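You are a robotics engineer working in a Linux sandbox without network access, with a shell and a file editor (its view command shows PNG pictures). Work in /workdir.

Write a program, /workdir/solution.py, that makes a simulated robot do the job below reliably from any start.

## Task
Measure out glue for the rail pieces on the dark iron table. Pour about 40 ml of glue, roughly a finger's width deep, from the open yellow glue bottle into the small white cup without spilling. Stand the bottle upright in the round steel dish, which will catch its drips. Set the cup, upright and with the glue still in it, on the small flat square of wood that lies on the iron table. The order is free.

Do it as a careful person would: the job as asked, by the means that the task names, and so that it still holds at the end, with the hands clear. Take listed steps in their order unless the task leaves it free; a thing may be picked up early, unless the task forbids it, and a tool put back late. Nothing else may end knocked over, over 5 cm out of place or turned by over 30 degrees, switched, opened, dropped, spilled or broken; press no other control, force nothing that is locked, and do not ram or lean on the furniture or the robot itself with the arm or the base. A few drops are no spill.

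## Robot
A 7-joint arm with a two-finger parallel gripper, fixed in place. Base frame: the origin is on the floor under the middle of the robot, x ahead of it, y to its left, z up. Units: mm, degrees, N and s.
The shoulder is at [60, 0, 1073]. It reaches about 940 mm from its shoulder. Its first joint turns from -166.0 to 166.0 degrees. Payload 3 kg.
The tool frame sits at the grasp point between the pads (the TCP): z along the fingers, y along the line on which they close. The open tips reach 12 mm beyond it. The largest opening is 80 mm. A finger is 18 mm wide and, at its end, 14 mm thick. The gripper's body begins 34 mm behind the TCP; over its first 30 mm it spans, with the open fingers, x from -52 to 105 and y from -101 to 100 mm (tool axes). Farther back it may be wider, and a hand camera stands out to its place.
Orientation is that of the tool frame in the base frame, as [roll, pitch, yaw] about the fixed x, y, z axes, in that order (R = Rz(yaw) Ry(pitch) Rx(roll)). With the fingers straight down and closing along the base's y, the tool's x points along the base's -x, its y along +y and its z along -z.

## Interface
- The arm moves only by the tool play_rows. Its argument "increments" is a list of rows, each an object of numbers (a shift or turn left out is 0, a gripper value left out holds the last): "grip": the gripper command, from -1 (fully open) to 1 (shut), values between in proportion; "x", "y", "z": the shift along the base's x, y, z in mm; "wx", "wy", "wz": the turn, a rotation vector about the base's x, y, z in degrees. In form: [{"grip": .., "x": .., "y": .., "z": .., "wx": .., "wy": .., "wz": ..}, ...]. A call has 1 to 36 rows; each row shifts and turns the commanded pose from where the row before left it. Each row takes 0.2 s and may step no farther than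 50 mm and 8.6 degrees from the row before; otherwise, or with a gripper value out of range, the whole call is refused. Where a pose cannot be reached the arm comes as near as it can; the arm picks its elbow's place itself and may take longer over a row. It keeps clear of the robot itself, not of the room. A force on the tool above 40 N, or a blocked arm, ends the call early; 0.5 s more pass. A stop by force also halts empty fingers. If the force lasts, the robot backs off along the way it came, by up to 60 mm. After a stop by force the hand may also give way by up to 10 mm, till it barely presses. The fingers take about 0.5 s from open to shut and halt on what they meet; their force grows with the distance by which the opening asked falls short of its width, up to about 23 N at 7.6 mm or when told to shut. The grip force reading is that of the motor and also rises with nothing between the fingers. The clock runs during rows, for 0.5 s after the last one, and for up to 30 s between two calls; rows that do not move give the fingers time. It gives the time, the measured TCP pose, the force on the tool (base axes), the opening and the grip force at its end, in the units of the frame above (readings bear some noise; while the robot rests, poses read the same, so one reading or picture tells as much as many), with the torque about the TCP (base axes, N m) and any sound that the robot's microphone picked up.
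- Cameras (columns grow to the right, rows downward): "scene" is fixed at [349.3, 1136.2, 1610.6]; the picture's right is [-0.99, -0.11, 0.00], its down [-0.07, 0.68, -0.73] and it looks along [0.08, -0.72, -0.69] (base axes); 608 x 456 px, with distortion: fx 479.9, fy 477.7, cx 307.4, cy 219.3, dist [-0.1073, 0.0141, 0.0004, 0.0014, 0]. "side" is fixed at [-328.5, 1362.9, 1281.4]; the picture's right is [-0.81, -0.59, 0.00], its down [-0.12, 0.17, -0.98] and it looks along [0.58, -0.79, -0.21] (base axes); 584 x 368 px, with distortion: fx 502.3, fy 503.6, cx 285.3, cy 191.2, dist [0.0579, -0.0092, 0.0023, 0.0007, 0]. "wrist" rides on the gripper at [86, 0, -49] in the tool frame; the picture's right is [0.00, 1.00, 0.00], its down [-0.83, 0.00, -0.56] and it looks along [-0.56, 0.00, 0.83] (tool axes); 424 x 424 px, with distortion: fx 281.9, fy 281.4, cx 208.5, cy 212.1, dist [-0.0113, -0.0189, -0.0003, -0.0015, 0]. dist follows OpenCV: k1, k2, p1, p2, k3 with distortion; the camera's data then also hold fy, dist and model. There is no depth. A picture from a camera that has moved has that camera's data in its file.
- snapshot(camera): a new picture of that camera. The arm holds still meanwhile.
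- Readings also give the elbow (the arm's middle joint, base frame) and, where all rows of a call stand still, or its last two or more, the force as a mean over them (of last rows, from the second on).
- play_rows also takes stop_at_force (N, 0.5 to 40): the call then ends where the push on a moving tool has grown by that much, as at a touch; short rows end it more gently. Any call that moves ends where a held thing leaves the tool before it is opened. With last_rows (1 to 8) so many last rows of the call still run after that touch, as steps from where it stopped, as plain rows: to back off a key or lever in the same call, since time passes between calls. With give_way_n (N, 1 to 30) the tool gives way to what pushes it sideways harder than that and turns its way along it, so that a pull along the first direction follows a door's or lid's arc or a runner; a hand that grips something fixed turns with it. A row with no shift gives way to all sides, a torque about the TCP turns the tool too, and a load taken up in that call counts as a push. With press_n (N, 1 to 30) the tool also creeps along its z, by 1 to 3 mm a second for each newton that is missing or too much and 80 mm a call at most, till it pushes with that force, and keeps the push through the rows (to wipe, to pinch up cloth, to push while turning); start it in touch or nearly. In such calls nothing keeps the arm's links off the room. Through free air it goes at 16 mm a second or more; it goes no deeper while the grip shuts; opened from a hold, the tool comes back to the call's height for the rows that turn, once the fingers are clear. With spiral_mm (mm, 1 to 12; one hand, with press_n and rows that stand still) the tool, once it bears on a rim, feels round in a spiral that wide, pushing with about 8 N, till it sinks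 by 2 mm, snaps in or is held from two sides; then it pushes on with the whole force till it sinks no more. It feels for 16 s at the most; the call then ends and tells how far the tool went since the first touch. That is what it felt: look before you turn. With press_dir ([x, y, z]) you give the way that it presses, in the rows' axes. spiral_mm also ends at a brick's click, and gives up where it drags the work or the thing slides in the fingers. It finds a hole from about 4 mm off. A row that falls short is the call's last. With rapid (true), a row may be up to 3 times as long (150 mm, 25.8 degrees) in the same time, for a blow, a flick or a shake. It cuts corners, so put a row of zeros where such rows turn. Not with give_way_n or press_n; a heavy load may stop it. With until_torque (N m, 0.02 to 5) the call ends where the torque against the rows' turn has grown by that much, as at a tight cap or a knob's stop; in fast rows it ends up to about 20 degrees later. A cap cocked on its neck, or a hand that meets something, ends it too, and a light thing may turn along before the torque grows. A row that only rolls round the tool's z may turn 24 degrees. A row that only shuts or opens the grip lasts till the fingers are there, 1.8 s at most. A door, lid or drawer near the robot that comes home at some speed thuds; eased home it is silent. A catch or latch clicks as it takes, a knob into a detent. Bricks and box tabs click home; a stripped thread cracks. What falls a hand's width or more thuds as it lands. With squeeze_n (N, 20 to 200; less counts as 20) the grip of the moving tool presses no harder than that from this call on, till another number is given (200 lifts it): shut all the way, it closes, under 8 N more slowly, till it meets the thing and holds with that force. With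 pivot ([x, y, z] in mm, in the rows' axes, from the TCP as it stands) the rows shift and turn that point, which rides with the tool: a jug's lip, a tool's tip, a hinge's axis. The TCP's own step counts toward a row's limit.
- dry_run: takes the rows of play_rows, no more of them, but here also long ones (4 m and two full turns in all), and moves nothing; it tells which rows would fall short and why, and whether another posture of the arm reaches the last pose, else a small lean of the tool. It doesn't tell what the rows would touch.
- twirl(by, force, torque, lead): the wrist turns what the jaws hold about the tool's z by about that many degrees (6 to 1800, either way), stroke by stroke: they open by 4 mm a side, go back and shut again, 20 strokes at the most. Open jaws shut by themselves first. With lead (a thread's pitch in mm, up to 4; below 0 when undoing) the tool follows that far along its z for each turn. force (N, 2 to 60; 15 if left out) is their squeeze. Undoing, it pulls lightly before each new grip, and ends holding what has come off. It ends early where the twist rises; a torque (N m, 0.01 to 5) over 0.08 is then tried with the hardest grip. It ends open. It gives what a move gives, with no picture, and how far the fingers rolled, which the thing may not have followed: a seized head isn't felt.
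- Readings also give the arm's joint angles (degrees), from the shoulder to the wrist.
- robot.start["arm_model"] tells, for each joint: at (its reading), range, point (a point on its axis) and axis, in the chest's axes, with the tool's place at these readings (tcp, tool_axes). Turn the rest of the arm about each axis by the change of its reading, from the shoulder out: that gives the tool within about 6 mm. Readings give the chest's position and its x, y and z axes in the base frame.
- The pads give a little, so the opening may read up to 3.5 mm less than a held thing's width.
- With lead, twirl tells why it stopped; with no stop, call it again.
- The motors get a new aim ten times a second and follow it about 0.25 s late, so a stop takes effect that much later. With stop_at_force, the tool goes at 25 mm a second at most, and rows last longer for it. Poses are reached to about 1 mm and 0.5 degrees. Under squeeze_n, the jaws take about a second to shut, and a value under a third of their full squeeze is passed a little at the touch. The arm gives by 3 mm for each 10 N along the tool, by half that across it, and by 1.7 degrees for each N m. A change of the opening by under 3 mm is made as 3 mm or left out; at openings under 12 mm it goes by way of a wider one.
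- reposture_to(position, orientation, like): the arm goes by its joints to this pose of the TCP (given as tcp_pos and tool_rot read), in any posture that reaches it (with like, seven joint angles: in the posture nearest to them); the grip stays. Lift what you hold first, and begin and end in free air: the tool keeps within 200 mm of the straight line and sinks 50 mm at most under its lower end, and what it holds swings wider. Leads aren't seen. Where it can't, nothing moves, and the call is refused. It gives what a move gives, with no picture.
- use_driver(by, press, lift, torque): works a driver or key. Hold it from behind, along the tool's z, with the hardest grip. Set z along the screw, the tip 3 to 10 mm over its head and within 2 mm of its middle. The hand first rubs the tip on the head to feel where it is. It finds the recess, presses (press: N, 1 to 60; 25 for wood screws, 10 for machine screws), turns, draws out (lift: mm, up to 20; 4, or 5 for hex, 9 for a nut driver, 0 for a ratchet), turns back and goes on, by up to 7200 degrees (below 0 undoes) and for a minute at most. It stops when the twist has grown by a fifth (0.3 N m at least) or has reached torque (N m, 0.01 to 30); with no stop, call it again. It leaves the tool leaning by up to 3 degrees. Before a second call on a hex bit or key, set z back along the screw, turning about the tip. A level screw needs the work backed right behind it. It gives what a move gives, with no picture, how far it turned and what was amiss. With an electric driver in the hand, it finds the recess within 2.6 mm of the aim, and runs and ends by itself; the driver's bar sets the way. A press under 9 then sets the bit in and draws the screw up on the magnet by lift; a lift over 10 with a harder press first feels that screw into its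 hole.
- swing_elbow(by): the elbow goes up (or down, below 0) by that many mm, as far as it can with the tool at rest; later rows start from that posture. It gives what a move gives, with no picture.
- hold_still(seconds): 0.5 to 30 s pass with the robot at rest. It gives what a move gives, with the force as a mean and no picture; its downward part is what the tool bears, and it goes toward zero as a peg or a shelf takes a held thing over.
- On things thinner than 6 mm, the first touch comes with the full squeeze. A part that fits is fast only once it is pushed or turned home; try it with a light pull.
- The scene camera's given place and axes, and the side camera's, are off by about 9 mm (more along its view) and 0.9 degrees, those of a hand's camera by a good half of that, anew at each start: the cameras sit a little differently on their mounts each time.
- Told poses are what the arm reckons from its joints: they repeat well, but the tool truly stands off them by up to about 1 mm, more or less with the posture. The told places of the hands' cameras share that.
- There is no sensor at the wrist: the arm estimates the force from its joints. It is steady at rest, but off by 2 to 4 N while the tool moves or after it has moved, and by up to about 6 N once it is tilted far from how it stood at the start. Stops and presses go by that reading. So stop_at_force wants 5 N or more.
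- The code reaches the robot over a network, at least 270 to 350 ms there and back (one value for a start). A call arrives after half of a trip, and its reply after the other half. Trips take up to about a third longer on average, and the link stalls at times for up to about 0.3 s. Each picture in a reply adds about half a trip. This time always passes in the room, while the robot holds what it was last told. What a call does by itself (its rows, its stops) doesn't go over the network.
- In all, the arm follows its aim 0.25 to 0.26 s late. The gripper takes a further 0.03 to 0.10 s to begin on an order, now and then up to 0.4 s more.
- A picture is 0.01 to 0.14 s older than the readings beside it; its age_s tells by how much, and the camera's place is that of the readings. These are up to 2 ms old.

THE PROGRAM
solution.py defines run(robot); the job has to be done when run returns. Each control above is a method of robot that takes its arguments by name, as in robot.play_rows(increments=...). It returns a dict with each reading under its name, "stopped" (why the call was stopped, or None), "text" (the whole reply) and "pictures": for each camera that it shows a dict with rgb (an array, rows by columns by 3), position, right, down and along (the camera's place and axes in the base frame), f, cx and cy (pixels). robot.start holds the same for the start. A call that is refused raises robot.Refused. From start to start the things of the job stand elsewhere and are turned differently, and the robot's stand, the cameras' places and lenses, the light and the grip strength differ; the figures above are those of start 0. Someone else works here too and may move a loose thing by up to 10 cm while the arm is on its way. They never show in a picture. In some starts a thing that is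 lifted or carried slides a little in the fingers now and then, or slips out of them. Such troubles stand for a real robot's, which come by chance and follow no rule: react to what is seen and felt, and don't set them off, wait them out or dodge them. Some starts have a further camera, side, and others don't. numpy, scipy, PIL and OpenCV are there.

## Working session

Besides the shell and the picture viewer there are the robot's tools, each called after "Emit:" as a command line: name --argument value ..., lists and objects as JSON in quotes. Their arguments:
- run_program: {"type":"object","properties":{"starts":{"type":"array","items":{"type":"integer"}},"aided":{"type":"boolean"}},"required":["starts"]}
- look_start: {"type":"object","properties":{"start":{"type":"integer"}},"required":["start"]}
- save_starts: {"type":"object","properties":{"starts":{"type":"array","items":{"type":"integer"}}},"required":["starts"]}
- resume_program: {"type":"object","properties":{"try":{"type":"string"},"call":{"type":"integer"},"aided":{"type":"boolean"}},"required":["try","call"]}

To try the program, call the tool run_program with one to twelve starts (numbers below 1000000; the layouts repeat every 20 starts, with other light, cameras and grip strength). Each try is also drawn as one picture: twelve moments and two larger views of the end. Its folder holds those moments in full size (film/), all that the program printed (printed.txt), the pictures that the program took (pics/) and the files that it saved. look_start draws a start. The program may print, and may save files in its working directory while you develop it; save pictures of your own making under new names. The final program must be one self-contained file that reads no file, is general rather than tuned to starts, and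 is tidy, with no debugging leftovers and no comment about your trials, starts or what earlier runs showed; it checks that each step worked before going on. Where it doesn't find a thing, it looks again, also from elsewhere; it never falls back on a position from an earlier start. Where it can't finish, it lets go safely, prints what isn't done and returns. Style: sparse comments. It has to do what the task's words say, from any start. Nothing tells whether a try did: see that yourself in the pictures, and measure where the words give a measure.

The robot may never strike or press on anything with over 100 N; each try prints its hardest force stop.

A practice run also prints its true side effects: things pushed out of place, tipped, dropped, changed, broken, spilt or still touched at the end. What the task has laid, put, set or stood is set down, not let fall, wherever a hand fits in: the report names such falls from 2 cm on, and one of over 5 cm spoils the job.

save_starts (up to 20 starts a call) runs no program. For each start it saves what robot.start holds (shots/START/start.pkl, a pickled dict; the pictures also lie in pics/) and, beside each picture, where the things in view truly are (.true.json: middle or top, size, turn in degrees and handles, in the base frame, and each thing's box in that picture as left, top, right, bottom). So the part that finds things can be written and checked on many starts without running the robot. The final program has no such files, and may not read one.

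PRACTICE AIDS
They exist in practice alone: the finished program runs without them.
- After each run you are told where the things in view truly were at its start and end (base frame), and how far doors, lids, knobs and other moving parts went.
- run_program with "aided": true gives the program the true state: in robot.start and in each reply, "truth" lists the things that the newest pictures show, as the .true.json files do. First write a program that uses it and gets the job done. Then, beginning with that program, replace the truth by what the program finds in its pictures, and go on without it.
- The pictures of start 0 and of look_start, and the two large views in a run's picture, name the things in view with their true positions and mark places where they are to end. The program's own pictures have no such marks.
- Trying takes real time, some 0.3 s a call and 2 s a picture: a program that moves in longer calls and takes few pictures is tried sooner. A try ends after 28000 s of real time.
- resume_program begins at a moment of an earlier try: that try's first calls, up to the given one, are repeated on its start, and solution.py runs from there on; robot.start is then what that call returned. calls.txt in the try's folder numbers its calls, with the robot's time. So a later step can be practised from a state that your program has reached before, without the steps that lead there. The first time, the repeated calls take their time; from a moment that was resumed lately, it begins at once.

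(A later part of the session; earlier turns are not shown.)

```bash
cd /workdir; cat src/a_model.py src/b_see.py
```

```text
"""Sets the cup on the wooden square, pours 40 ml of glue into it and stands the bottle in the dish.

Units are mm and degrees. A pose is [x, y, z, heading, lean, pitch] of the TCP: pitch 0 has the
fingers level and the camera on top, pitch 90 has them straight down.
"""
import contextlib
import copy
import itertools
from typing import Callable, NamedTuple

import cv2
import numpy as np
from scipy import ndimage
from scipy.optimize import brentq, least_squares
from scipy.spatial.transform import Rotation

TABLE = 860.0
BOTTLE_R, BOTTLE_H, SHOULDER_H, NECK_H, NECK_R = 32.0, 168.0, 135.0, 148.0, 16.0
CUP_R, CUP_FOOT_R, CUP_H, CUP_FLOOR, CUP_WALL = 41.1, 31.4, 52.5, 2.5, 1.0
DISH_R, DISH_H, DISH_FLOOR_R, DISH_FLOOR = 75.0, 41.5, 62.0, 14.0
JAR_R, JAR_H = 36.0, 86.0
WOOD_L, WOOD_W, WOOD_H = 85.0, 70.0, 19.5
WANTED_ML = 40.0
PUDDLE_ML = 18.0  # thick glue needs this much to cover the floor of the cup
DRY_TILT = 50.0  # even a full bottle does not run at this tilt
POUR_SPAN = 8.0  # this much more tilt after the first glue is always enough
AFTER_FLOW = 1.5  # seconds of flow that still arrive once the bottle is being tipped back

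# The saw's furniture as x, y and z ranges, from where the fence crosses the table's front edge.
FURNITURE = np.array([
    [(-75, 1100), (-1100, 714), (700, TABLE)],  # table and front rail
    [(0, 760), (-59, 59), (800, 922)],  # fence
    [(-85, 0), (-38, 38), (800, 924)],
    [(575, 1100), (-1000, 620), (922, 947)],  # clamped panel
    [(352, 1200), (201, 215), (975, 1009)],  # clamp bars, each with its jaw
    [(540, 588), (182, 234), (922, 1045)],
    [(352, 1200), (-627, -613), (975, 1009)],
    [(540, 588), (-646, -594), (922, 1045)],
    [(352, 560), (-211, -197), (888, 922)],
    [(540, 580), (-230, -178), (860, 970)],
    [(352, 560), (556, 570), (888, 922)],
    [(540, 580), (537, 589), (860, 970)],
], float)

CAMERA_AT, CAMERA_ALONG = np.array([86.0, 0.0, -49.0]), np.array([-0.56, 0.0, 0.83])
UP = np.array([0.0, 0.0, 1.0])
LEVEL_TOOL = np.array([[0.0, 0.0, 1.0], [0.0, -1.0, 0.0], [1.0, 0.0, 0.0]])


class Trouble(Exception):
    """A step did not work."""


class Blocked(Trouble):
    """No safe move was found."""


def unit(angle):
    a = np.radians(angle)
    return np.stack([np.cos(a), np.sin(a), 0 * a], -1)


def yaw_matrix(angle):
    return Rotation.from_euler("z", angle, degrees=True).as_matrix()


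def swing_matrix(angle):
    return Rotation.from_euler("y", angle, degrees=True).as_matrix()


def wrap(angle):
    return (angle + 180) % 360 - 180


def norm(v):
    return np.linalg.norm(v, axis=-1)


def bearing(v):
    return np.degrees(np.arctan2(v[..., 1], v[..., 0]))


def axes_of(pose):
    angles = np.asarray(pose, float)[..., 3:]
    turn = Rotation.from_euler("ZXY", angles.reshape(-1, 3), degrees=True).as_matrix()
    return (turn @ LEVEL_TOOL).reshape(angles.shape[:-1] + (3, 3))


def pose_of(position, axes):
    return np.r_[position, Rotation.from_matrix(axes @ LEVEL_TOOL.T).as_euler("ZXY", degrees=True)]


def raised(pose, by):
    pose = np.array(pose, float)
    pose[..., 2] += by
    return pose


def between(poses, counts):
    """Poses along a polyline, with a given number of steps on each leg."""
    legs = [np.linspace(a, b, n + 1, axis=-2)[..., 1:, :] for a, b, n in zip(poses, poses[1:], counts)]
    return np.concatenate(legs, -2)


def hand_balls(opening):
    """Spheres (x, y, z, radius) that cover the hand, in the tool frame."""
    balls = [(0, y, -56, 22) for y in np.linspace(-80, 80, 9)]
    balls += [(0, y, -94, 32) for y in np.linspace(-72, 72, 6)]
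    balls += [(-35, y, z, 20) for y in (-7, 7) for z in (-58, -80)]
    balls += [(97, 0, -65, 24), (70, 0, -80, 10), (50, 0, -92, 12), (0, 75, -128, 16), (-43, -43, -122, 28)]
    for side in (-1, 1):
        balls += [(0, side * (opening / 2 + out), z, r)
                  for out, z, r in ((7, 4, 9), (8, -6, 10), (15, -20, 11), (17, -32, 11))]
    return np.array(balls, float)


def ring_balls(radius, height, ball, count=10):
    centres = (radius - ball) * unit(np.arange(count) * 360 / count) + height * UP
    return np.c_[centres, np.full(count, ball)]


BOTTLE_BALLS = np.r_[[(0, 0, h, BOTTLE_R) for h in (32, 52, 72, 92, 112)], ring_balls(BOTTLE_R + 1, 4, 5),
                     ring_balls(BOTTLE_R + 1, SHOULDER_H - 3, 5), ring_balls(NECK_R + 1, BOTTLE_H - 3, 4, 6)]
CUP_BALLS = np.r_[[(0, 0, 30, 30)], ring_balls(CUP_FOOT_R + 1, 4, 5), ring_balls(CUP_R + 2, CUP_H - 5, 6)]


def carried(balls, position, axes):
    centres = balls[:, :3] @ np.swapaxes(axes, -1, -2) + position[..., None, :]
    return np.concatenate([centres, np.broadcast_to(balls[:, 3:], centres.shape[:-1] + (1,))], -1)


class Arm:
    """Kinematics for many postures at once."""

    def __init__(self, start):
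        model, chest = start["arm_model"], np.array(start["chest position"])
        self.at, self.limits = np.array(model["at"]), np.array(model["range"])
        self.points = np.array(model["point"]) + chest
        self.axes = np.array(model["axis"]) / norm(np.array(model["axis"]))[:, None]
        self.tcp = np.array(model["tcp"]) + chest
        self.tool = Rotation.from_matrix(np.array(model["tool_axes"]).T).as_matrix()
        self.shoulder = self.points[0]
        self.cross = np.array([np.cross(np.eye(3), axis) for axis in self.axes])

    def forward(self, q):
        a = np.radians(q - self.at)[..., None, None]
        turns = np.eye(3) + np.sin(a) * self.cross + (1 - np.cos(a)) * (self.cross @ self.cross)
        frame, shift = np.broadcast_to(np.eye(3), q.shape[:-1] + (3, 3)), 0.0
        points, axes = [], []
        for i in range(7):
            points.append(frame @ self.points[i] + shift)
            axes.append(frame @ self.axes[i])
            frame = frame @ turns[..., i, :, :]
            shift = points[-1] - frame @ self.points[i]
        return frame @ self.tcp + shift, frame @ self.tool, np.stack(points, -2), np.stack(axes, -2)

    def solve(self, q, poses, rounds):
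        """The nearest postures that reach the poses, and by how many mm they miss."""
        goal = axes_of(poses)
        for _ in range(rounds):
            tcp, tool, points, axes = self.forward(q)
            turn = Rotation.from_matrix(goal @ np.swapaxes(tool, 1, 2)).as_rotvec()
            error = np.c_[(poses[:, :3] - tcp) / 300, turn]
            jt = np.concatenate([np.cross(axes, tcp[:, None] - points) / 300, axes], -1)
            step = (jt @ np.linalg.solve(np.swapaxes(jt, 1, 2) @ jt + 1e-3 * np.eye(6), error[..., None]))[..., 0]
            step /= np.maximum(1, np.abs(step).max(1, keepdims=True) / 0.3)
            q = np.clip(q + np.degrees(step), *self.limits.T)
        return q, 300 * norm(error)

    def follow(self, q, paths):
        q = np.broadcast_to(q, (len(paths), 7))
        postures, miss = [], 0
        for i in range(paths.shape[1]):
            q, error = self.solve(q, paths[:, i], 4)
            postures.append(q)
            miss = np.maximum(miss, error)
        return np.stack(postures, 1), miss

    def strain(self, q):
        """Zero for an easy posture; grows near a joint's end, a straight wrist or a straight elbow."""
        room = np.minimum(q - self.limits[:, 0], self.limits[:, 1] - q)
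        cost = (np.maximum(0, 1 - room / 22) ** 2).sum(-1) * 2
        return cost + np.maximum(0, (30 - q[..., 5]) / 15) ** 2 + np.maximum(0, (45 - q[..., 3]) / 20) ** 2

    def balls(self, q):
        _, _, points, axes = self.forward(q)
        wrist, fore, hinge, along = points[..., 4, :], axes[..., 4, :], axes[..., 5, :], axes[..., 6, :]
        head = points[..., 6, :] - 107 * along
        spheres = [(wrist - back * fore + side * hinge, r) for back, side, r in (
            (384, 0, 65), (330, 0, 58), (270, 0, 58), (200, 45, 52), (140, 75, 42), (70, 85, 42),
            (0, 78, 56), (0, 20, 52), (0, -22, 52))]
        spheres += [((wrist + head) / 2, 50)] + [(head + d * along, 48) for d in (-38, 0, 38, 68)]
        return np.stack([np.concatenate([c, np.full(c.shape[:-1] + (1,), r)], -1) for c, r in spheres], -2)


class Room:
    """The furniture, placed in the base frame, and upright cylinders (x, y, radius, top)."""

    def __init__(self, origin, yaw):
        self.origin, self.yaw, self.frame = np.r_[origin[:2], 0.0], yaw, yaw_matrix(yaw)

    def to_base(self, points):
        return np.asarray(points, float) @ self.frame.T + self.origin

    def to_table(self, points):
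        return (np.asarray(points, float) - self.origin) @ self.frame

    def overhead_bars(self):
        return [self.to_base(grid((x[0] - 3, 600), y + (-3, 3), z + (-3, 3))) for x, y, z in FURNITURE[[4, 6]]]

    def clearance(self, balls, cylinders, table=True):
        """The least gap of each set of spheres (the last axis but one) to anything."""
        centres, radii = balls[..., :3].astype(np.float32), balls[..., 3].astype(np.float32)
        local = self.to_table(centres).astype(np.float32)
        gap = np.full(radii.shape, 1e3, np.float32)
        flat = local.reshape(-1, 3)
        boxes = FURNITURE[0 if table else 1:].astype(np.float32)
        for box in boxes[((boxes[..., 0] < flat.max(0) + 110) & (boxes[..., 1] > flat.min(0) - 110)).all(1)]:
            out = [np.maximum(np.maximum(low - local[..., i], local[..., i] - high), 0)
                   for i, (low, high) in enumerate(box)]
            gap = np.minimum(gap, np.sqrt(out[0] ** 2 + out[1] ** 2 + out[2] ** 2))
        for x, y, radius, top in cylinders:
            out = np.maximum(np.hypot(centres[..., 0] - x, centres[..., 1] - y) - radius, 0)
            gap = np.minimum(gap, np.hypot(out, np.maximum(centres[..., 2] - top, 0)))
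        return (gap - radii).min(-1)


class View:
    """An undistorted picture with its camera."""

    def __init__(self, picture):
        self.axes = Rotation.from_matrix(np.c_[picture["right"], picture["down"], picture["along"]]).as_matrix()
        self.position = np.array(picture["position"], float)
        self.lens = np.array([[picture["f"], 0, picture["cx"]],
                              [0, picture.get("fy", picture["f"]), picture["cy"]], [0, 0, 1]])
        size = picture["rgb"].shape[1::-1]
        u, v = cv2.initUndistortRectifyMap(self.lens, np.array(picture.get("dist", [0.0] * 5)), None, self.lens,
                                           size, cv2.CV_32FC1)
        self.rgb = cv2.remap(picture["rgb"], u, v, cv2.INTER_CUBIC)
        self.seen = ((u > 1) & (v > 1) & (u < size[0] - 2) & (v < size[1] - 2)).astype(np.uint8)
        self.channels = {}

    def corrected(self, mount):
        """The view with its camera shifted (mm) and turned (degrees) in its own axes."""
        view = copy.copy(self)
        view.position = self.position + self.axes @ mount[:3]
        view.axes = self.axes @ Rotation.from_rotvec(mount[3:], degrees=True).as_matrix()
        return view

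    def without(self, solids):
        """The view less what these convex sets of points cover."""
        view = copy.copy(self)
        view.seen, view.channels = self.seen.copy(), {}
        for points in solids:
            pixels = self.project(points)
            pixels = pixels[pixels[:, 0] != -9999]
            if len(pixels) > 2:
                cv2.fillConvexPoly(view.seen, cv2.convexHull(np.int32(pixels)), 0)
        return view

    def project(self, points):
        p = (points - self.position).astype(np.float32) @ (self.axes @ self.lens.T).astype(np.float32)
        return np.where(p[..., 2:] > 5, p[..., :2] / np.maximum(p[..., 2:], 5), np.float32(-9999))

    def pixel_at(self, point):
        """The size of a pixel there, in mm."""
        return min(norm(point - self.position) / self.lens[0, 0], 2.5)

    def rays(self, pixels):
        rays = np.c_[pixels, np.ones(len(pixels))] @ np.linalg.inv(self.lens).T @ self.axes.T
        return rays / norm(rays)[:, None]

    def channel(self, name):
        if name not in self.channels:
            r, g, b = np.moveaxis(cv2.GaussianBlur(self.rgb.astype(np.float32), (0, 0), 0.6), -1, 0) + 15
            self.channels[name] = np.where(self.seen, {
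                "bright": lambda: np.log(r + g + b),
                "white": lambda: np.log(np.minimum(np.minimum(r, g), b)),
                "red": lambda: np.log(r),
                "warm": lambda: np.log(r / b),
                "yellow": lambda: np.log(g / b),
                "blue": lambda: np.clip(np.log(b / r), 0.45, 1.0),
            }[name](), np.float32(np.nan))
        return self.channels[name]

    def sample(self, name, points):
        """The channel's values where the points appear; NaN for those out of sight."""
        pixels = self.project(points).reshape(-1, points.shape[-2], 2)
        values = [cv2.remap(self.channel(name), part, None, cv2.INTER_LINEAR, borderValue=np.nan)
                  for part in np.array_split(pixels, len(pixels) // 30000 + 1)]
        return np.concatenate(values).reshape(points.shape[:-1])

    def step(self, name, inside, outside, full):
        """How much higher the channel is inside an outline than outside, levelling off near full."""
        return np.tanh((self.sample(name, inside) - self.sample(name, outside)) / full)


def placed(points, guesses):
    """The points as each guess (x, y, z, turn) would put them."""
    return points @ np.swapaxes(yaw_matrix(guesses[:, 3]), 1, 2) + guesses[:, None, :3]


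def circle(radius, z, count=32):
    return radius * unit(np.arange(count) * 360 / count) + z * UP


def ball_solids(balls):
    around = grid(*[(-1, 0, 1)] * 3)
    return balls[:, None, :3] + 1.1 * balls[:, None, 3:] * around / np.maximum(norm(around), 1)[:, None]


def grid(*ranges):
    return np.stack(np.meshgrid(*ranges, indexing="ij"), -1).reshape(-1, len(ranges)).astype(float)


def rate(outline, views, guesses, blur, least=0.5):
    """The mean evidence for each guess; too little of its outline in sight counts against it."""
    scores = []
    for part in np.array_split(guesses, len(guesses) // 4000 + 1):
        evidence = np.stack([outline(view, part, max(blur, 2 * view.pixel_at(part[0, :3]))) for view in views], 1)
        count = np.maximum(np.isfinite(evidence).sum((1, 2)), least * evidence.shape[2] * len(views) ** 0.5)
        scores.append(np.nansum(evidence, (1, 2)) / count)
    return np.concatenate(scores)


def climb(outline, views, guess, steps, blurs, least=0.5):
    """Moves a guess to where it rates best, in steps that shrink with the blur."""
    around = grid(*[np.array([0, -1, 1, -2, 2]) * step if step else [0] for step in steps])
    for blur in blurs:
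        for _ in range(6):
            guesses = guess + around * blur / 3
            scores = rate(outline, views, guesses, blur, least)
            guess = guesses[scores.argmax()]
            if scores.argmax() == 0:
                break
    return guess, scores.max()


def search(outline, views, guesses, steps, blurs, least=0.5):
    """The best place for an outline among rough guesses, and its rating."""
    scores = rate(outline, views, guesses, blurs[0], least)
    found = []
    for _ in range(5):
        if scores.max() > 0.5 * max([score for _, score in found], default=-2):
            best = guesses[scores.argmax()]
            found.append(climb(outline, views, best, steps, blurs, least))
            scores[norm(guesses[:, :2] - best[:2]) < 4 * blurs[0]] = -2
    return max(found, key=lambda item: item[1])


def line(a, b, count):
    return np.linspace(a, b, count, dtype=float)


def rough_furniture(view, guesses, blur):
    """The blue clamp bars, the panel's edge and the white scale, as seen from afar."""
    x, y = np.eye(3)[:2]
    bars = np.concatenate([line((375, box[1].mean(), box[2].mean()), (min(box[0, 1], 900) - 35, box[1].mean(),
                                box[2].mean()), 10 if box[0, 1] > 900 else 5) for box in FURNITURE[4::2]])
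    panel, scale = line((575, -500, 947), (575, 550, 947), 14), line((-50, 160, 856), (-50, 660, 856), 8)
    pairs = [("blue", bars, bars + 70 * y, 0.3), ("blue", bars, bars - 70 * y, 0.3),
             ("warm", panel + 1.5 * blur * x, panel - (25 + 1.5 * blur) * x, 0.2),
             ("white", scale, scale + 28 * x, 0.8), ("white", scale, scale - 28 * x, 0.8)]
    return np.concatenate([view.step(name, placed(a, guesses), placed(b, guesses), full)
                           for name, a, b, full in pairs], -1)


def furniture_outline(view, guesses, blur):
    x, y = np.eye(3)[:2] * blur
    panel, front = line((575, -300, 947), (575, 550, 947), 30), line((0, 150, TABLE), (0, 690, TABLE), 20)
    bar, fence = line((360, 208, 1009), (520, 208, 1009), 12), line((20, 59, 922), (550, 59, 922), 20)
    side = np.sign((view.position - placed(bar[:1], guesses)[0, 0]) @ unit(guesses[0, 3] + 90))
    bar = bar - (0, 7 * side, 0)
    pairs = [("red", panel + x, panel - x, 0.6), ("bright", front + x, front - x, 0.6),
             ("blue", bar + side * y, bar - side * y, 0.3), ("red", fence - y, fence + y, 0.4)]
    return np.concatenate([view.step(name, placed(a, guesses), placed(b, guesses), full)
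                           for name, a, b, full in pairs], -1)


def find_room(views):
    span = np.arange(-500, 501, 25)
    guess, score = search(rough_furniture, views, grid(span, span, [0], np.arange(-180, 180, 4)), (1, 1, 0, 0.15),
                          (20, 10, 5), least=1)
    return Room(guess[:2], guess[3]), score


def refine_room(room, views):
    guess, score = climb(furniture_outline, views, np.r_[room.origin, room.yaw], (1, 1, 0, 0.15), (12, 6, 3, 2))
    return Room(guess[:2], guess[3]), score


def calibrate(views):
    """How the wrist camera really sits, from points matched between views and the table's height."""
    sift = cv2.SIFT_create(contrastThreshold=0.012)
    features = [sift.detectAndCompute(cv2.cvtColor(view.rgb, cv2.COLOR_RGB2GRAY),
                                      cv2.erode(view.seen, np.ones((9, 9)))) for view in views]
    index, rays = [], []
    for pair in itertools.combinations([i for i, (keys, _) in enumerate(features) if len(keys) > 20], 2):
        matches = [(a.queryIdx, a.trainIdx) for a, b in cv2.BFMatcher().knnMatch(
            features[pair[0]][1], features[pair[1]][1], k=2) if a.distance < 0.78 * b.distance]
        if len(matches) > 8:
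            index += [pair] * len(matches)
            rays.append(np.stack([views[i].rays(np.array([features[i][0][k].pt for k in keys]) - 0.25) @ views[i].axes
                                  for i, keys in zip(pair, zip(*matches))], 1))
    if len(index) < 60:
        return np.zeros(6)
    index, rays = np.array(index), np.concatenate(rays)
    axes, places = np.array([view.axes for view in views])[index], np.array([view.position for view in views])[index]

    def crossing(mount):
        origins = places + axes @ mount[:3]
        turned = rays @ Rotation.from_rotvec(mount[3:], degrees=True).as_matrix().T
        a, b = np.einsum("nkij,nkj->kni", axes, turned)
        normal, base = np.cross(a, b), origins[:, 1] - origins[:, 0]
        sine = norm(normal) + 1e-6
        depth = (np.cross(base, b) * normal).sum(1) / sine ** 2
        pixels = (base * normal).sum(1) / sine / (np.abs(depth) + 100) * views[0].lens[0, 0]
        return pixels, (origins[:, 0, 2] + depth * a[:, 2] - TABLE) * sine

    def residuals(mount, matched, flat):
        pixels, height = crossing(mount)
        return np.r_[pixels[matched], 0.7 * height[flat], mount / (6, 6, 6, 0.7, 0.7, 0.7)]

    mount = np.zeros(6)
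    for off, above in ((10, 6), (3, 3), (1.5, 1.5)):
        pixels, height = crossing(mount)
        matched = np.abs(pixels) < off
        mount = least_squares(residuals, mount, args=(matched, matched & (np.abs(height) < above)),
                              loss="cauchy", f_scale=0.6).x
    return mount
```

```bash
cd /workdir; cat src/bb_things.py src/c_plan.py src/d_move.py src/e_grasp.py
```

```text
def ring(guesses, radius, height, blur, count=32):
    """Points just inside and just outside a level circle."""
    return [guesses[:, None, :3] + circle(radius + side * blur, height, count) for side in (-1, 1)]


def silhouette(view, feet, blur, low, high, counts, axes=np.eye(3)):
    """Points just inside and outside the edge of a cone between two (radius, height) circles.

    counts tells how many lie on the low circle's near arc, on each flank and on the high one's far arc.
    """
    eye = ((view.position - feet[:, None, :3]) @ axes)[:, 0]
    widening = (high[0] - low[0]) * (eye[:, 2] - low[1]) / (high[1] - low[1])
    flank = np.degrees(np.arccos(np.clip((low[0] + widening) / (norm(eye[:, :2]) + 1e-6), -1, 1)))[:, None]
    near, up, far = [(np.arange(count) + 0.5) / max(count, 1) for count in counts]
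    angles = np.c_[flank * (2 * near - 1), flank + 0 * up, -flank + 0 * up, flank + (360 - 2 * flank) * far]
    along = np.r_[0 * near, up, up, 1 + 0 * far]
    outward = unit(bearing(eye)[:, None] + angles)
    outward[(flank < 15) & (along < 1)] = np.nan
    radius, height = [np.interp(along, (0, 1), ends)[:, None] for ends in zip(low, high)]
    return [feet[:, None, :3] + ((radius + side * blur) * outward + height * UP) @ np.swapaxes(axes, -1, -2)
            for side in (-1, 1)]


def cup_outline(view, guesses, blur):
    inside, outside = ring(guesses, CUP_R, CUP_H, blur)
    rim = view.step("white", inside, outside, 0.4) - np.clip(6 * view.sample("warm", inside) - 0.8, 0, 1)
    wall = view.step("red", *silhouette(view, guesses, blur, (CUP_FOOT_R, 0), (CUP_R, CUP_H), (6, 3, 0)), 0.3)
    return np.c_[rim, wall]


def rim_outline(view, guesses, blur):
    """From close by the cup's rim is a bright line."""
    return view.step("white", ring(guesses, CUP_R - 0.6, CUP_H, 0, 72)[0], ring(guesses, CUP_R, CUP_H, blur, 72)[1], 0.2)


def bottle_outline(view, guesses, blur):
    body = silhouette(view, guesses, blur, (BOTTLE_R, 2), (BOTTLE_R, SHOULDER_H), (8, 11, 8))
    neck = silhouette(view, guesses, min(blur, 6), (NECK_R, NECK_H), (NECK_R, BOTTLE_H), (0, 1, 6))
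    return np.concatenate([view.step("yellow", *edge, 0.15) for edge in (body, neck)], 1)


def jar_outline(view, guesses, blur):
    """The dark amber oil in a glass jar, the one other tall thing on the table."""
    edge = silhouette(view, guesses, blur, (JAR_R - 3, 8), (JAR_R - 3, 0.55 * JAR_H), (10, 4, 10))
    amber = np.minimum(view.step("yellow", *edge, 0.2), 2 - 5 * np.abs(view.sample("warm", edge[0]) - 0.42))
    return amber - np.clip(4 * view.step("red", *edge, 1) - 1.4, 0, 1.5)


def dish_outline(view, guesses, blur):
    inside, outside = ring(guesses, DISH_R, DISH_H, blur)
    lip = ring(guesses, DISH_R - blur / 4, DISH_H, 0)[0]
    rim = np.maximum(view.step("red", lip, outside, 0.4), view.step("warm", inside, outside, 0.15))
    floor = view.step("bright", *ring(guesses, DISH_FLOOR_R, DISH_FLOOR, blur, 16), 0.4)
    return np.c_[rim, floor]


def wood_outline(view, guesses, blur):
    normals = np.repeat(unit(np.arange(4) * 90.0), 8, 0)
    half = np.array([WOOD_L, WOOD_W, 0]) / 2
    edge = (normals + np.cross(UP, normals) * np.tile(np.linspace(-0.85, 0.85, 8), 4)[:, None]) * half
    top = placed(edge + WOOD_H * UP, guesses)
    outward = placed(normals, guesses) - guesses[:, None, :3]
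    lowest = top - WOOD_H * UP * (((view.position - top) * outward).sum(-1, keepdims=True) > 0)
    inside, outside = top - blur * outward, lowest + blur * outward
    tint = np.clip(5 * view.sample("yellow", inside) - 1.2, 0, 1) + np.clip(-8 * view.sample("warm", inside), 0, 1)
    return view.step("white", inside, outside, 0.4) - tint


def fit_rim(view, cup):
    """The cup's place to a fraction of a mm, from its rim's edge; None unless that is seen near cup."""
    spokes = np.stack([circle(radius, CUP_H, 120) for radius in CUP_R + np.arange(-6, 6, 0.15)], 1) + cup
    fall = -ndimage.gaussian_filter1d(view.sample("white", spokes), 3, axis=1, order=1)
    clear = np.isfinite(fall).all(1) & (np.nan_to_num(fall).max(1) > 0.012)
    if clear.sum() < 24:
        return None
    rays = spokes[clear, fall[clear].argmax(1)] - view.position

    def residuals(place):
        rim = view.position + rays * (place[2] + CUP_H - view.position[2]) / rays[:, 2:]
        return np.r_[norm(rim[:, :2] - place[:2]) - CUP_R, 0.3 * (place[2] - cup[2])]

    fit = least_squares(residuals, least_squares(residuals, cup, loss="soft_l1").x, loss="cauchy", f_scale=0.3)
    return fit.x if (np.abs(fit.fun) < 0.6).sum() > max(20, 0.5 * clear.sum()) else None


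def cup_inner_radius(height):
    return CUP_FOOT_R - CUP_WALL + (CUP_R - CUP_FOOT_R) * height / CUP_H


def volume_at(level):
    low, high = cup_inner_radius(CUP_FLOOR), cup_inner_radius(level)
    return np.pi * (level - CUP_FLOOR) * (low ** 2 + low * high + high ** 2) / 3000


def glue_volume(view, cup):
    """The ml of glue in the cup, from where the yellow meets its wall or else from the puddle's size."""
    def colours(radii, heights):
        points = np.stack([circle(radius, height, 90) for radius, height in np.broadcast(radii, heights)])
        eye = view.position - cup
        at_rim = points + (eye - points) * (CUP_H - points[..., 2:]) / (eye[2] - points[..., 2:])
        return np.where(norm(at_rim[..., :2]) < CUP_R - 2.5, view.sample("yellow", cup + points), np.nan)

    def medians(rows):
        return np.array([np.median(row[np.isfinite(row)]) if np.isfinite(row).sum() > 12 else np.nan for row in rows])

    levels = np.arange(CUP_FLOOR - 4, CUP_H - 2, 0.25)
    wall, floor = colours(cup_inner_radius(levels), levels), colours(29 * np.linspace(0.02, 1, 20) ** 0.5, CUP_FLOOR)
    steps = medians(wall[:-20] - wall[20:])
    if np.isfinite(floor).mean() < 0.12 or np.isnan(steps[:80]).any():
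        return None
    covered = (floor > np.nanmin(medians(wall[40:])) + 0.11).sum() / np.isfinite(floor).sum()
    if np.nanmax(steps) > 0.07 and covered > 0.15:
        falls = np.nan_to_num(medians(-ndimage.gaussian_filter1d(wall, 3, axis=0, order=1)))
        edge = np.nanargmax(steps) + falls[np.nanargmax(steps):][:21].argmax()
        return max(volume_at(levels[edge]), PUDDLE_ML * covered)
    return PUDDLE_ML * covered if covered < 0.9 else None


def held_outline(hold):
    """The outline of a bottle in the hand, for guesses of its mouth's place and its swing, in the tool frame."""
    def outline(view, guesses, blur):
        axes = swing_matrix(guesses[:, 3]) @ hold.axes
        feet = guesses[:, :3] - BOTTLE_H * axes[..., 2]
        lips = [feet[:, None] + circle(NECK_R + out * blur / 3, BOTTLE_H, 48) @ np.swapaxes(axes, 1, 2)
                for out in (-1, 1)]
        neck = silhouette(view, feet, blur / 2, (NECK_R, NECK_H + 6), (NECK_R, BOTTLE_H), (0, 3, 0), axes)
        body = silhouette(view, feet, 0.7 * blur, (BOTTLE_R, 100), (BOTTLE_R, SHOULDER_H), (0, 3, 24), axes)
        edges = [np.concatenate([a, b, np.delete(c, np.s_[13:23], 1)], 1) for a, b, c in zip(lips, neck, body)]
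        evidence = np.maximum(np.abs(view.step("bright", *edges, 0.18)), np.abs(view.step("yellow", *edges, 0.09)))
        off_pads = np.abs((feet * axes[..., 0]).sum(1) - GRIP_BACK)
        return evidence - (0.007 * norm(guesses[:, :3] - hold.point(BOTTLE_H * UP)) + 0.012 * off_pads)[:, None]
    return outline


def fit_held(view, hold):
    """The mouth's place and the swing of a held bottle, which may have slid or swung between the pads."""
    slide, ahead, aside, swing = grid(np.arange(-14, 5, 1.2), np.arange(-4, 7, 1.2), (-1.2, 0, 1.2),
                                      np.arange(-6, 21, 2.5)).T
    mouths = hold.point(BOTTLE_H * UP) + np.c_[ahead, aside, slide] @ hold.axes.T
    guesses = np.c_[(swing_matrix(swing) @ mouths[..., None])[..., 0], swing]
    scores = rate(held_outline(hold), [view], guesses, 2.5)
    return max((climb(held_outline(hold), [view], guess, (0.7, 0.5, 0.7, 2), (2.5, 1.3))
                for guess in guesses[np.argsort(-scores)[:24:6]]), key=lambda item: item[1])


class Hold:
    """How an upright thing sits in the hand: its foot and its axes in the tool frame."""

    def __init__(self, pose, foot, balls):
        tool = axes_of(pose)
        self.foot = (np.asarray(foot) - pose[:3]) @ tool
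        self.axes = tool.T @ yaw_matrix(pose[3])
        self.lean, self.pitch, self.shape = pose[4], pose[5], balls

    @property
    def balls(self):
        return carried(self.shape, self.foot, self.axes)

    def point(self, point):
        return self.foot + self.axes @ point

    def pose_for(self, place, heading, tilt=0.0, point=(0, 0, 0)):
        """The tool pose that brings a point of the thing to a place, tipped forward by tilt."""
        heading, tilt = np.broadcast_arrays(np.asarray(heading, float), np.asarray(tilt, float))
        pose = np.stack([0 * tilt] * 3 + [heading, self.lean + 0 * tilt, self.pitch + tilt], -1)
        pose[..., :3] = place - axes_of(pose) @ self.point(point)
        return pose


def crowding(gap, wanted):
    """The cost of passing something closely; infinite for a touch."""
    return np.where(gap < 2, np.inf, 3 * np.maximum(0, 1 - gap / wanted) ** 2)


class Planner:
    """Chooses among many ways to do a move the one that is clearest of things and of joint limits."""

    LEVELS = (0, 25, 40, 60, 85, 115, 150, 190, 250)

    def __init__(self, arm, room):
        self.arm, self.room = arm, room

    def hand_cost(self, paths, balls, cylinders, wanted=25, table=True):
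        gap = self.room.clearance(carried(balls, paths[..., :3], axes_of(paths)), cylinders, table)
        return crowding(gap.min(-1), wanted)

    def arm_cost(self, q, paths, cylinders):
        postures, miss = self.arm.follow(q, paths)
        gap = self.room.clearance(self.arm.balls(postures), cylinders).min(-1)
        cost = crowding(gap - 5, 35) + self.arm.strain(postures).max(-1)
        return np.where(miss > 4, np.inf, cost), postures

    def lift_off(self, pose, opening, cylinders, hold):
        """A pose just above this one, a little away from whatever stands closest."""
        options = np.tile(raised(pose, 12), (9, 1))
        options[1:, :3] += 6 * unit(np.arange(0, 360, 45.0))
        balls = carried(np.r_[hand_balls(opening), hold.balls], options[:, :3], axes_of(options))
        return options[np.minimum(self.room.clearance(balls, cylinders, table=False), 8).argmax()]

    def routes(self, start, q, goals, opening, cylinders, hold=None, over=()):
        """For each goal the cost, the corners and the last posture of the best way up, across and down.

        The cylinders in over may be touched at the way's two ends by a held thing.
        """
        ends = np.repeat(goals[:, None], 2, 1)
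        turn = wrap(goals[:, 3] - start[3])
        ends[:, 0, 3], ends[:, 1, 3] = start[3] + turn, start[3] + turn - np.copysign(360, turn)
        ends = ends.reshape(-1, 6)
        hand, things = hand_balls(opening), [*cylinders, *over]
        best, ways = np.full(len(ends), np.inf), np.zeros((len(ends), 5, 6))
        for level, detour in itertools.product(self.LEVELS, range(3)):
            cost = level / 150 + 0.15 * (detour > 0)
            todo = np.flatnonzero((best > cost) & (np.abs(ends[:, 3] - start[3]) < 260))
            if not len(todo):
                continue
            corners = np.stack(np.broadcast_arrays(start, start, start, ends[todo], ends[todo]), 1)
            corners[:, 1:4, 2] = np.maximum(corners[:, 1:4, 2], np.minimum(start[2], ends[todo, 2:3]) + level)
            corners[:, 2] = (corners[:, 1] + corners[:, 3]) / 2
            if detour:
                corners[:, 2] = corners[:, 2 * detour - 1] - np.r_[140 * unit(self.room.yaw), 0, 0, 0]
            paths = between(list(corners.swapaxes(0, 1)), (5, *[(11, 11), (7, 17), (17, 7)][detour], 5))
            cost += self.hand_cost(paths, hand, things) + self.hand_cost(paths[:, 4:-5], hand, things) / 2
            if hold is not None:
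                cost += self.hand_cost(paths, hold.balls, cylinders, 10, table=False)
                cost += self.hand_cost(paths[:, 4:-5], hold.balls, things, 22)
            better = cost < best[todo]
            best[todo[better]], ways[todo[better]] = cost[better], corners[better]
        last = np.zeros((len(ends), 7))
        good = np.flatnonzero(np.isfinite(best))
        if len(good):
            cost, postures = self.arm_cost(q, between(list(ways[good].swapaxes(0, 1)), (3, 16, 16, 3)), things)
            best[good] += cost + np.abs(ends[good, 3] - start[3]) / 400
            last[good] = postures[:, -1]
        pick = 2 * np.arange(len(goals)) + best.reshape(-1, 2).argmin(1)
        return best[pick], ways[pick], last[pick]

    def repostures(self, q, tops, ways, opening, cylinders):
        """For each approach the cost and the joint angles of the best posture to take up above it."""
        seeds = np.array([[-0.6 * side * elbow, 30, side * elbow, 100, side * roll, bend, side * 50]
                          for side in (-1, 1) for elbow in (-45, 0, 45) for roll, bend in ((120, 40), (20, 100))], float)
        index = np.repeat(np.arange(len(ways)), len(seeds))
        seeds = np.tile(seeds, (len(ways), 1))
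        seeds[:, 0] += bearing(ways[index, -1] - np.r_[self.arm.shoulder, 0, 0, 0])
        descents = np.linspace(ways[:, 0], tops, 7, axis=1)
        paths = np.concatenate([ways[:, ::-1], descents], 1)[index]
        cost, postures = self.arm_cost(self.arm.solve(seeds, paths[:, 0], 30)[0], paths, cylinders)
        cost += self.hand_cost(descents, hand_balls(opening), cylinders, 16)[index] / 3
        swings = np.linspace(q, postures[:, -1], 14, axis=1)
        balls = np.concatenate([carried(hand_balls(opening), *self.arm.forward(swings)[:2]), self.arm.balls(swings)], -2)
        cost += crowding(self.room.clearance(balls, cylinders).min(-1), 60) + norm(postures[:, -1] - q) / 800
        pick = cost.reshape(len(ways), -1).argmin(1) + np.searchsorted(index, np.arange(len(ways)))
        return cost[pick], postures[pick, -1]


class Mover:
    """Sends moves to the robot and keeps its latest readings."""

    def __init__(self, robot):
        self.robot = robot
        self.note(robot.start)
        self.aim = self.pose

    def note(self, reply):
        self.reply, self.width = reply, reply["width"]
        self.q = np.array(reply["joint angles"], float)
        self.pose = pose_of(reply["tcp_pos"], Rotation.from_euler("xyz", reply["tool_rot"], degrees=True).as_matrix())
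        self.time = reply["time_s"]
        if reply["stopped"]:
            self.aim = self.pose
        return reply

    def call(self, control, **arguments):
        try:
            return self.note(getattr(self.robot, control)(**arguments))
        except self.robot.Refused as refusal:
            raise Trouble(f"a move was refused: {refusal}") from refusal

    def play(self, poses, opening=None, **options):
        """One row for each pose. Tells whether all rows ran."""
        for first in range(0, len(poses), 36):
            chunk = np.array([self.aim, *poses[first:first + 36]])
            turns = Rotation.from_matrix(axes_of(chunk))
            steps = np.c_[np.diff(chunk[:, :3], axis=0), (turns[1:] * turns[:-1].inv()).as_rotvec(degrees=True)]
            rows = [dict(zip(("x", "y", "z", "wx", "wy", "wz"), map(float, step))) for step in steps]
            if opening is not None:
                rows[0]["grip"] = 1 - opening / 40
            if self.call("play_rows", increments=rows, **options)["stopped"]:
                return False
            self.aim = chunk[-1]
        return True

    def eased(self, corners, step, turn):
        """Poses through the corners, slowing down at each of them."""
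        corners = np.array(corners, float).reshape(-1, 6)
        corners[:, 3] += 360 * np.round((self.aim[3] - corners[0, 3]) / 360)
        if len(corners) > 3 and np.allclose(corners[2], (corners[1] + corners[3]) / 2):
            corners = np.delete(corners, 2, 0)
        poses = []
        for a, b in zip([self.aim, *corners], corners):
            length = max(norm(b[:3] - a[:3]) / step, np.abs(b[3:] - a[3:]).sum() / turn)
            if length > 0.15:
                count = int(np.ceil(length + 1.4))
                weights = np.minimum(1, 0.3 + 0.5 * np.minimum(np.arange(count), np.arange(count)[::-1]))
                weights = np.r_[weights, np.ones(max(0, int(np.ceil(length - weights.sum()))))]
                weights = np.r_[np.sort(weights)[::2], np.sort(weights)[1::2][::-1]]
                poses += [a + (b - a) * t for t in np.cumsum(weights) / weights.sum()]
        return poses or [corners[-1]]

    def go(self, corners, step=42.0, turn=7.5, **options):
        poses = self.eased(corners, step, turn)
        if not self.play(poses, **options):
            raise Trouble(f"a move was stopped: {self.reply['stopped']}")
        if norm(self.pose[:3] - poses[-1][:3]) > 10:
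            raise Trouble("a move fell short")

    def set_opening(self, opening):
        self.call("play_rows", increments=[{"grip": 1 - opening / 40}])

    def wait(self, seconds):
        self.call("hold_still", seconds=seconds)

    def reposture(self, pose, like):
        rotation = Rotation.from_matrix(axes_of(pose)).as_euler("xyz", degrees=True)
        self.call("reposture_to", position=pose[:3].tolist(), orientation=rotation.tolist(), like=like.tolist())
        if self.reply["stopped"]:
            raise Trouble(f"a change of posture was stopped: {self.reply['stopped']}")
        self.aim = pose


GRIP_PITCH, GRIP_BACK, GRIP_HEIGHT = 14.0, 3.0, 100.0
CUP_OPENING, FULL_OPENING = 40.0, 80.0
LIP = np.array([NECK_R, 0, BOTTLE_H])
TILTS = np.arange(0.0, 96.0, 5.0)


def backed(poses, back, up=0.0):
    poses = raised(poses, up)
    poses[..., :3] -= back * axes_of(poses)[..., 2]
    return poses


def approaches(entries, poses):
    return np.linspace(entries, poses, 6, axis=1)


def out_of_cup(grips):
    return backed(grips, 44, np.interp(grips[..., 5], (34, 55), (12, 27)))


def cup_grips(cup):
    """Approaches that end pinching the cup's wall, one finger inside, and how little each is liked."""
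    heading, side, pitch = grid(np.arange(0, 360, 8), (-1, 1), (85, 70, 55, 42, 34)).T
    depth, slope = np.interp(pitch, (34, 55), (8, 11))[:, None], (CUP_R - CUP_FOOT_R) / CUP_H
    grips = np.c_[cup + (CUP_R - 2.5 - slope * depth) * unit(heading + 90 * side) + (CUP_H - depth) * UP,
                  heading, -side * 0.8 * np.degrees(np.arctan(slope)), pitch]
    return approaches(out_of_cup(grips), grips), ((85 - pitch) / 45) ** 2


def bottle_grips(bottle, ahead):
    """Approaches that end with the palm at the bottle's side, where it keeps the bottle from swinging."""
    turn, higher, steep = grid(np.arange(-90, 91, 3), (0, 5, 10), (0, 1)).T
    grips = np.c_[bottle - GRIP_BACK * unit(ahead + turn) + (GRIP_HEIGHT + higher)[:, None] * UP,
                  ahead + turn, 0 * turn, GRIP_PITCH + 0 * turn]
    entries = np.where(steep[:, None], backed(grips, 65, 70), backed(grips, 80, 30))
    return approaches(entries, grips), higher / 10 + 0.3 * steep


def camera_poses(target, distances, headings, pitches):
    """Tool poses from which the wrist camera looks straight at a point."""
    distance, heading, pitch = grid(distances, headings, pitches).T
    poses = np.c_[np.zeros((len(pitch), 3)), heading, 0 * pitch, pitch]
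    poses[:, :3] = target - np.einsum("nij,nj->ni", axes_of(poses), CAMERA_AT + distance[:, None] * CAMERA_ALONG)
    return poses


def pour_lips(room, hold, cup, headings, cylinders):
    """For each heading where the bottle's lip is to be at TILTS, as low over the cup as is safe."""
    lips = cup + CUP_H * UP - np.interp(TILTS, (0, 45), (75, 6))[:, None] * unit(headings)[:, None]
    arcs = hold.pose_for(lips, headings[:, None], TILTS, LIP)
    balls = np.r_[hold.balls, hand_balls(2 * BOTTLE_R)]
    heights = np.full(arcs.shape[:2], 250.0)
    for height in range(244, 30, -6):
        trial = raised(arcs, height)
        gap = room.clearance(carried(balls, trial[..., :3], axes_of(trial)), cylinders)
        heights[(gap > np.interp(TILTS, (0, 30, 45, 60), (24, 36, 36, 17))) & (heights < height + 11)] = height
    return raised(lips, np.maximum.accumulate(heights[:, ::-1], 1)[:, ::-1])
```

```bash
cd /workdir; cat src/f_eyes.py
```

```text
class Thing(NamedTuple):
    outline: Callable
    profiles: tuple  # convex pieces, each as (radius, height) circles
    sure: float  # the rating from which it counts as found
    support: str = None
    balls: np.ndarray = None
    opening: float = 0.0
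    widths: tuple = ()

    @property
    def radius(self):
        return max(radius for radius, _ in self.profiles[0])

    @property
    def height(self):
        return self.profiles[-1][-1][1]

    def gripped(self, width):
        return self.widths[0] < width < self.widths[1]

    def solids(self, foot, axes=np.eye(3), margin=2.5):
        return [foot + np.concatenate([circle(radius + margin, height, 24) for radius, height in profile]) @ axes.T
                for profile in self.profiles]


THINGS = {
    "bottle": Thing(bottle_outline, (((BOTTLE_R, 0), (BOTTLE_R, SHOULDER_H), (NECK_R, NECK_H)),
                                     ((NECK_R, NECK_H), (NECK_R, BOTTLE_H))),
                    0.5, "dish", BOTTLE_BALLS, FULL_OPENING, (55, 68)),
    "cup": Thing(cup_outline, (((CUP_FOOT_R, 0), (CUP_R, CUP_H)),), 0.6, "wood", CUP_BALLS, CUP_OPENING, (1.5, 9)),
    "dish": Thing(dish_outline, (((DISH_R, 0), (DISH_R, DISH_H)),), 0.55),
    "wood": Thing(wood_outline, (((48.0, 0), (48.0, WOOD_H)),), 0.7),
    "jar": Thing(jar_outline, (((JAR_R, 0), (JAR_R, JAR_H)),), 0.3),
}
NEEDED = ("bottle", "cup", "dish", "wood")
SEATS = {"wood": (WOOD_H, 40.0), "dish": (DISH_FLOOR, 36.0)}  # how high and how wide a support carries a thing


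def turned(name, places):
    turns = np.arange(0, 180, 15) if name == "wood" else [0]
    return np.c_[np.repeat(places, len(turns), 0), np.tile(turns, len(places))]


class Eyes:
    """Takes pictures and keeps track of where the things stand."""

    def __init__(self, robot, move, arm):
        self.robot, self.move, self.arm = robot, move, arm
        self.room = self.mount = None
        self.scene_mount, self.at, self.last_at, self.false_alarms = np.zeros(6), {}, {}, 0
        pictures = robot.start["pictures"]
        self.first = [self.scene(pictures["scene"]), self.wrist(pictures["wrist"])]

    def hand(self):
        return carried(hand_balls(self.move.width), self.move.pose[:3], axes_of(self.move.pose))

    def in_hand(self, name, hold):
        tool = axes_of(self.move.pose)
        return THINGS[name].solids(self.move.pose[:3] + tool @ hold.foot, tool @ hold.axes) if name else []

    def wrist(self, picture=None):
        view = View(picture or self.robot.snapshot(camera="wrist")["pictures"]["wrist"])
        if self.mount is None:
            return view.without(ball_solids(self.hand()[-8:] + (0, 0, 0, 2)))
        return view.corrected(self.mount).without(ball_solids(self.hand()[-8:]))

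    def scene(self, picture=None):
        view = View(picture or self.robot.snapshot(camera="scene")["pictures"]["scene"])
        return view.corrected(self.scene_mount).without(ball_solids(np.r_[self.hand(), self.arm.balls(self.move.q)]))

    def scene_middle(self):
        scene = self.first[0]
        return scene.position + scene.axes[:, 2] * (TABLE - scene.position[2]) / scene.axes[2, 2]

    def find_room(self, views):
        self.room, score = find_room(self.first + views)
        return score > 0.25

    def cylinders(self, *left_out):
        if self.mount is None:
            return [(0, 0, 3000, TABLE + BOTTLE_H + 20)]
        return [(x, y, THINGS[name].radius + 1, z + THINGS[name].height)
                for name, (x, y, z) in self.at.items() if name not in left_out]

    def missing(self):
        return [name for name in NEEDED if name not in self.at]

    def seat(self, support):
        return self.at[support] + SEATS[support][0] * UP

    def stands_on(self, name, support):
        if name not in self.at or support not in self.at:
            return False
        offset = self.at[name] - self.seat(support)
        return abs(offset[2]) < 5 and norm(offset) < {"wood": 12, "dish": 28}[support]

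    def lose(self, name):
        if name in self.at:
            self.last_at[name] = self.at.pop(name)

    def guesses(self, name, places, held=None):
        """Ways for a thing to stand at those of these places on the table that have room for it."""
        thing, local = THINGS[name], self.room.to_table(places)
        places = places[(local[:, 0] > 0) & (local[:, 0] < 560) & (np.abs(local[:, 1]) > 80) & (local[:, 1] < 700)]
        for other in set(self.at) - {name, held, thing.support}:
            if THINGS[other].support != name:
                places = places[norm(places[:, :2] - self.at[other][:2]) > 0.8 * thing.radius + 0.6 * THINGS[other].radius]
        if thing.support in self.at:
            height, reach = SEATS[thing.support]
            off = norm(places - self.at[thing.support])
            places = np.r_[places[off > reach], places[off <= reach] + height * UP]
        return turned(name, places)

    def search(self, name, views, guesses, blurs=(8, 4, 2), least=0.45):
        if not len(guesses):
            return None, -1.0
        guess, score = search(THINGS[name].outline, views, guesses, (1, 1, 0, 1.5 * (name == "wood")), blurs, least)
        return guess[:3], score

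    def uncovered(self, name, views, held=None):
        """The views less what may hide this thing."""
        taller = [solid for other, place in self.at.items() for solid in THINGS[other].solids(place)
                  if other not in (held, "jar") and THINGS[other].height > THINGS[name].height]
        return [view.without(taller + self.room.overhead_bars()) for view in views]

    def seek(self, views):
        """Searches the whole table for what is missing."""
        places = self.room.to_base(grid(np.arange(10, 560, 10), np.arange(-400, 690, 10), [TABLE]))
        for name in THINGS:
            if views and name not in self.at:
                place, score = self.search(name, self.uncovered(name, views), self.guesses(name, places))
                if score > THINGS[name].sure:
                    self.at[name] = place
                    self.false_alarms += norm(place - self.last_at.get(name, 0)) < 10

    def study(self, views):
        self.mount = calibrate(views)
        views = [view.corrected(self.mount) for view in views]
        self.room = refine_room(self.room, views)[0]
        self.seek(views)

    def align_scene(self):
        """Corrects the scene camera so that it sees the things where the wrist camera has found them."""
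        scene, views = self.first[0], [self.first[0], self.scene()]
        near = grid(np.arange(-48, 49, 6), np.arange(-48, 49, 6), [0])
        middles = np.array([THINGS[name].height / 2 * UP for name in NEEDED])
        places = np.array([self.at[name] for name in NEEDED])
        seen = np.array([self.search(name, self.uncovered(name, views), turned(name, self.at[name] + near))[0]
                         for name in NEEDED])

        def directions(view, points):
            local = (points + middles - view.position) @ view.axes
            return 1000 * local[:, :2] / local[:, 2:]

        def residuals(mount):
            error = directions(scene.corrected(mount), places) - directions(scene, seen)
            return np.r_[error.ravel(), mount / (6, 6, 9, 0.6, 0.6, 0.6)]

        rough = least_squares(residuals, np.zeros(6), loss="soft_l1", f_scale=2).x
        self.scene_mount = least_squares(residuals, rough, loss="cauchy", f_scale=2).x

    def sight(self, name, views):
        """How much of a thing's outline these views can show, where it is thought to be."""
        guesses = turned(name, self.at[name][None])
        return sum(np.isfinite(THINGS[name].outline(view, guesses, 3)).mean() for view in views)

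    def follow(self, name, views, held):
        """The place of a thing that may have been moved; None if it is gone from there and not found nearby."""
        old, sure = self.at[name], THINGS[name].sure
        around = grid(np.arange(-120, 121, 10), np.arange(-120, 121, 10), [TABLE - old[2]])
        far, far_score = self.search(name, views, self.guesses(name, old + around, held))
        if self.sight(name, views) < 0.35 + 0.5 * self.false_alarms:
            return far if far_score > sure + 0.15 and norm(far - old) > 20 else old
        near, near_score = self.search(name, views, turned(name, old[None]), (4, 2), 0.15)
        if far_score > max(sure, near_score + 0.15):
            return far
        if near_score < 0.25:
            return None
        return near if near_score > sure and norm(near - old) > 8 else old

    def review(self, target=None, held=None, hold=None):
        """Looks whether things still stand where they were, closest at the target. Returns their shifts."""
        views = [view.without(self.in_hand(held, hold)) for view in (self.wrist(), self.scene())]
        shifts = {}
        for name in [name for name in NEEDED if name in self.at and name != held]:
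            if name == "wood" and held == "bottle" and self.stands_on("cup", "wood"):
                continue
            old, clear = self.at[name], self.uncovered(name, views, held)
            place = self.follow(name, clear, held)
            if place is None:
                self.lose(name)
                continue
            self.at[name] = place
            if name == target and self.sight(name, clear[:1]) > 0.7:
                place, score = self.search(name, clear[:1], turned(name, self.at[name][None]), (3, 1.5))
                if score > 0.35:
                    self.at[name] = place
            shifts[name] = norm(self.at[name] - old)
        return shifts

    def confirms(self, name):
        """Tells whether the cup or the bottle, now close to the fingers, is still in its place."""
        near = grid(np.arange(-5, 6), np.arange(-5, 6), [0], [0]) + np.r_[self.at[name], 0]
        outline, blur, least = (rim_outline, 1.5, 0.4) if name == "cup" else (bottle_outline, 3, 0.22)
        self.score = rate(outline, self.uncovered(name, [self.wrist()]), near, blur, 0.25).max()
        return self.score > least

    def update_hold(self, hold, view=None):
        """Follows the bottle's slide and swing between the pads."""
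        view, tool = copy.copy(view or self.wrist()), axes_of(self.move.pose)
        view.position, view.axes = (view.position - self.move.pose[:3]) @ tool, tool.T @ view.axes
        (*mouth, swing), score = fit_held(view, hold)
        if score > 0.5 and (norm(mouth - hold.point(BOTTLE_H * UP)) > 2.5 or abs(swing) > 3):
            hold.axes, hold.pitch = swing_matrix(swing) @ hold.axes, hold.pitch + swing
            hold.foot = mouth - BOTTLE_H * hold.axes[:, 2]

    def gauge(self, hold=None):
        """The ml of glue in the cup, or None if the cup's inside is not seen."""
        view = self.wrist()
        if hold:
            self.update_hold(hold, view)
            view = view.without(self.in_hand("bottle", hold))
        rough = self.search("cup", [view], turned("cup", self.at["cup"][None]), (4, 2), 0.3)[0]
        for guess in (self.at["cup"], rough):
            cup = fit_rim(view, guess)
            if cup is not None:
                self.at["cup"] = np.r_[cup[:2], guess[2]]
                return glue_volume(view, cup)
        return None

    def steady_gauge(self, hold=None):
        volumes = [volume for volume in (self.gauge(hold) for _ in range(3)) if volume is not None]
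        return float(np.median(volumes)) if volumes else None
```

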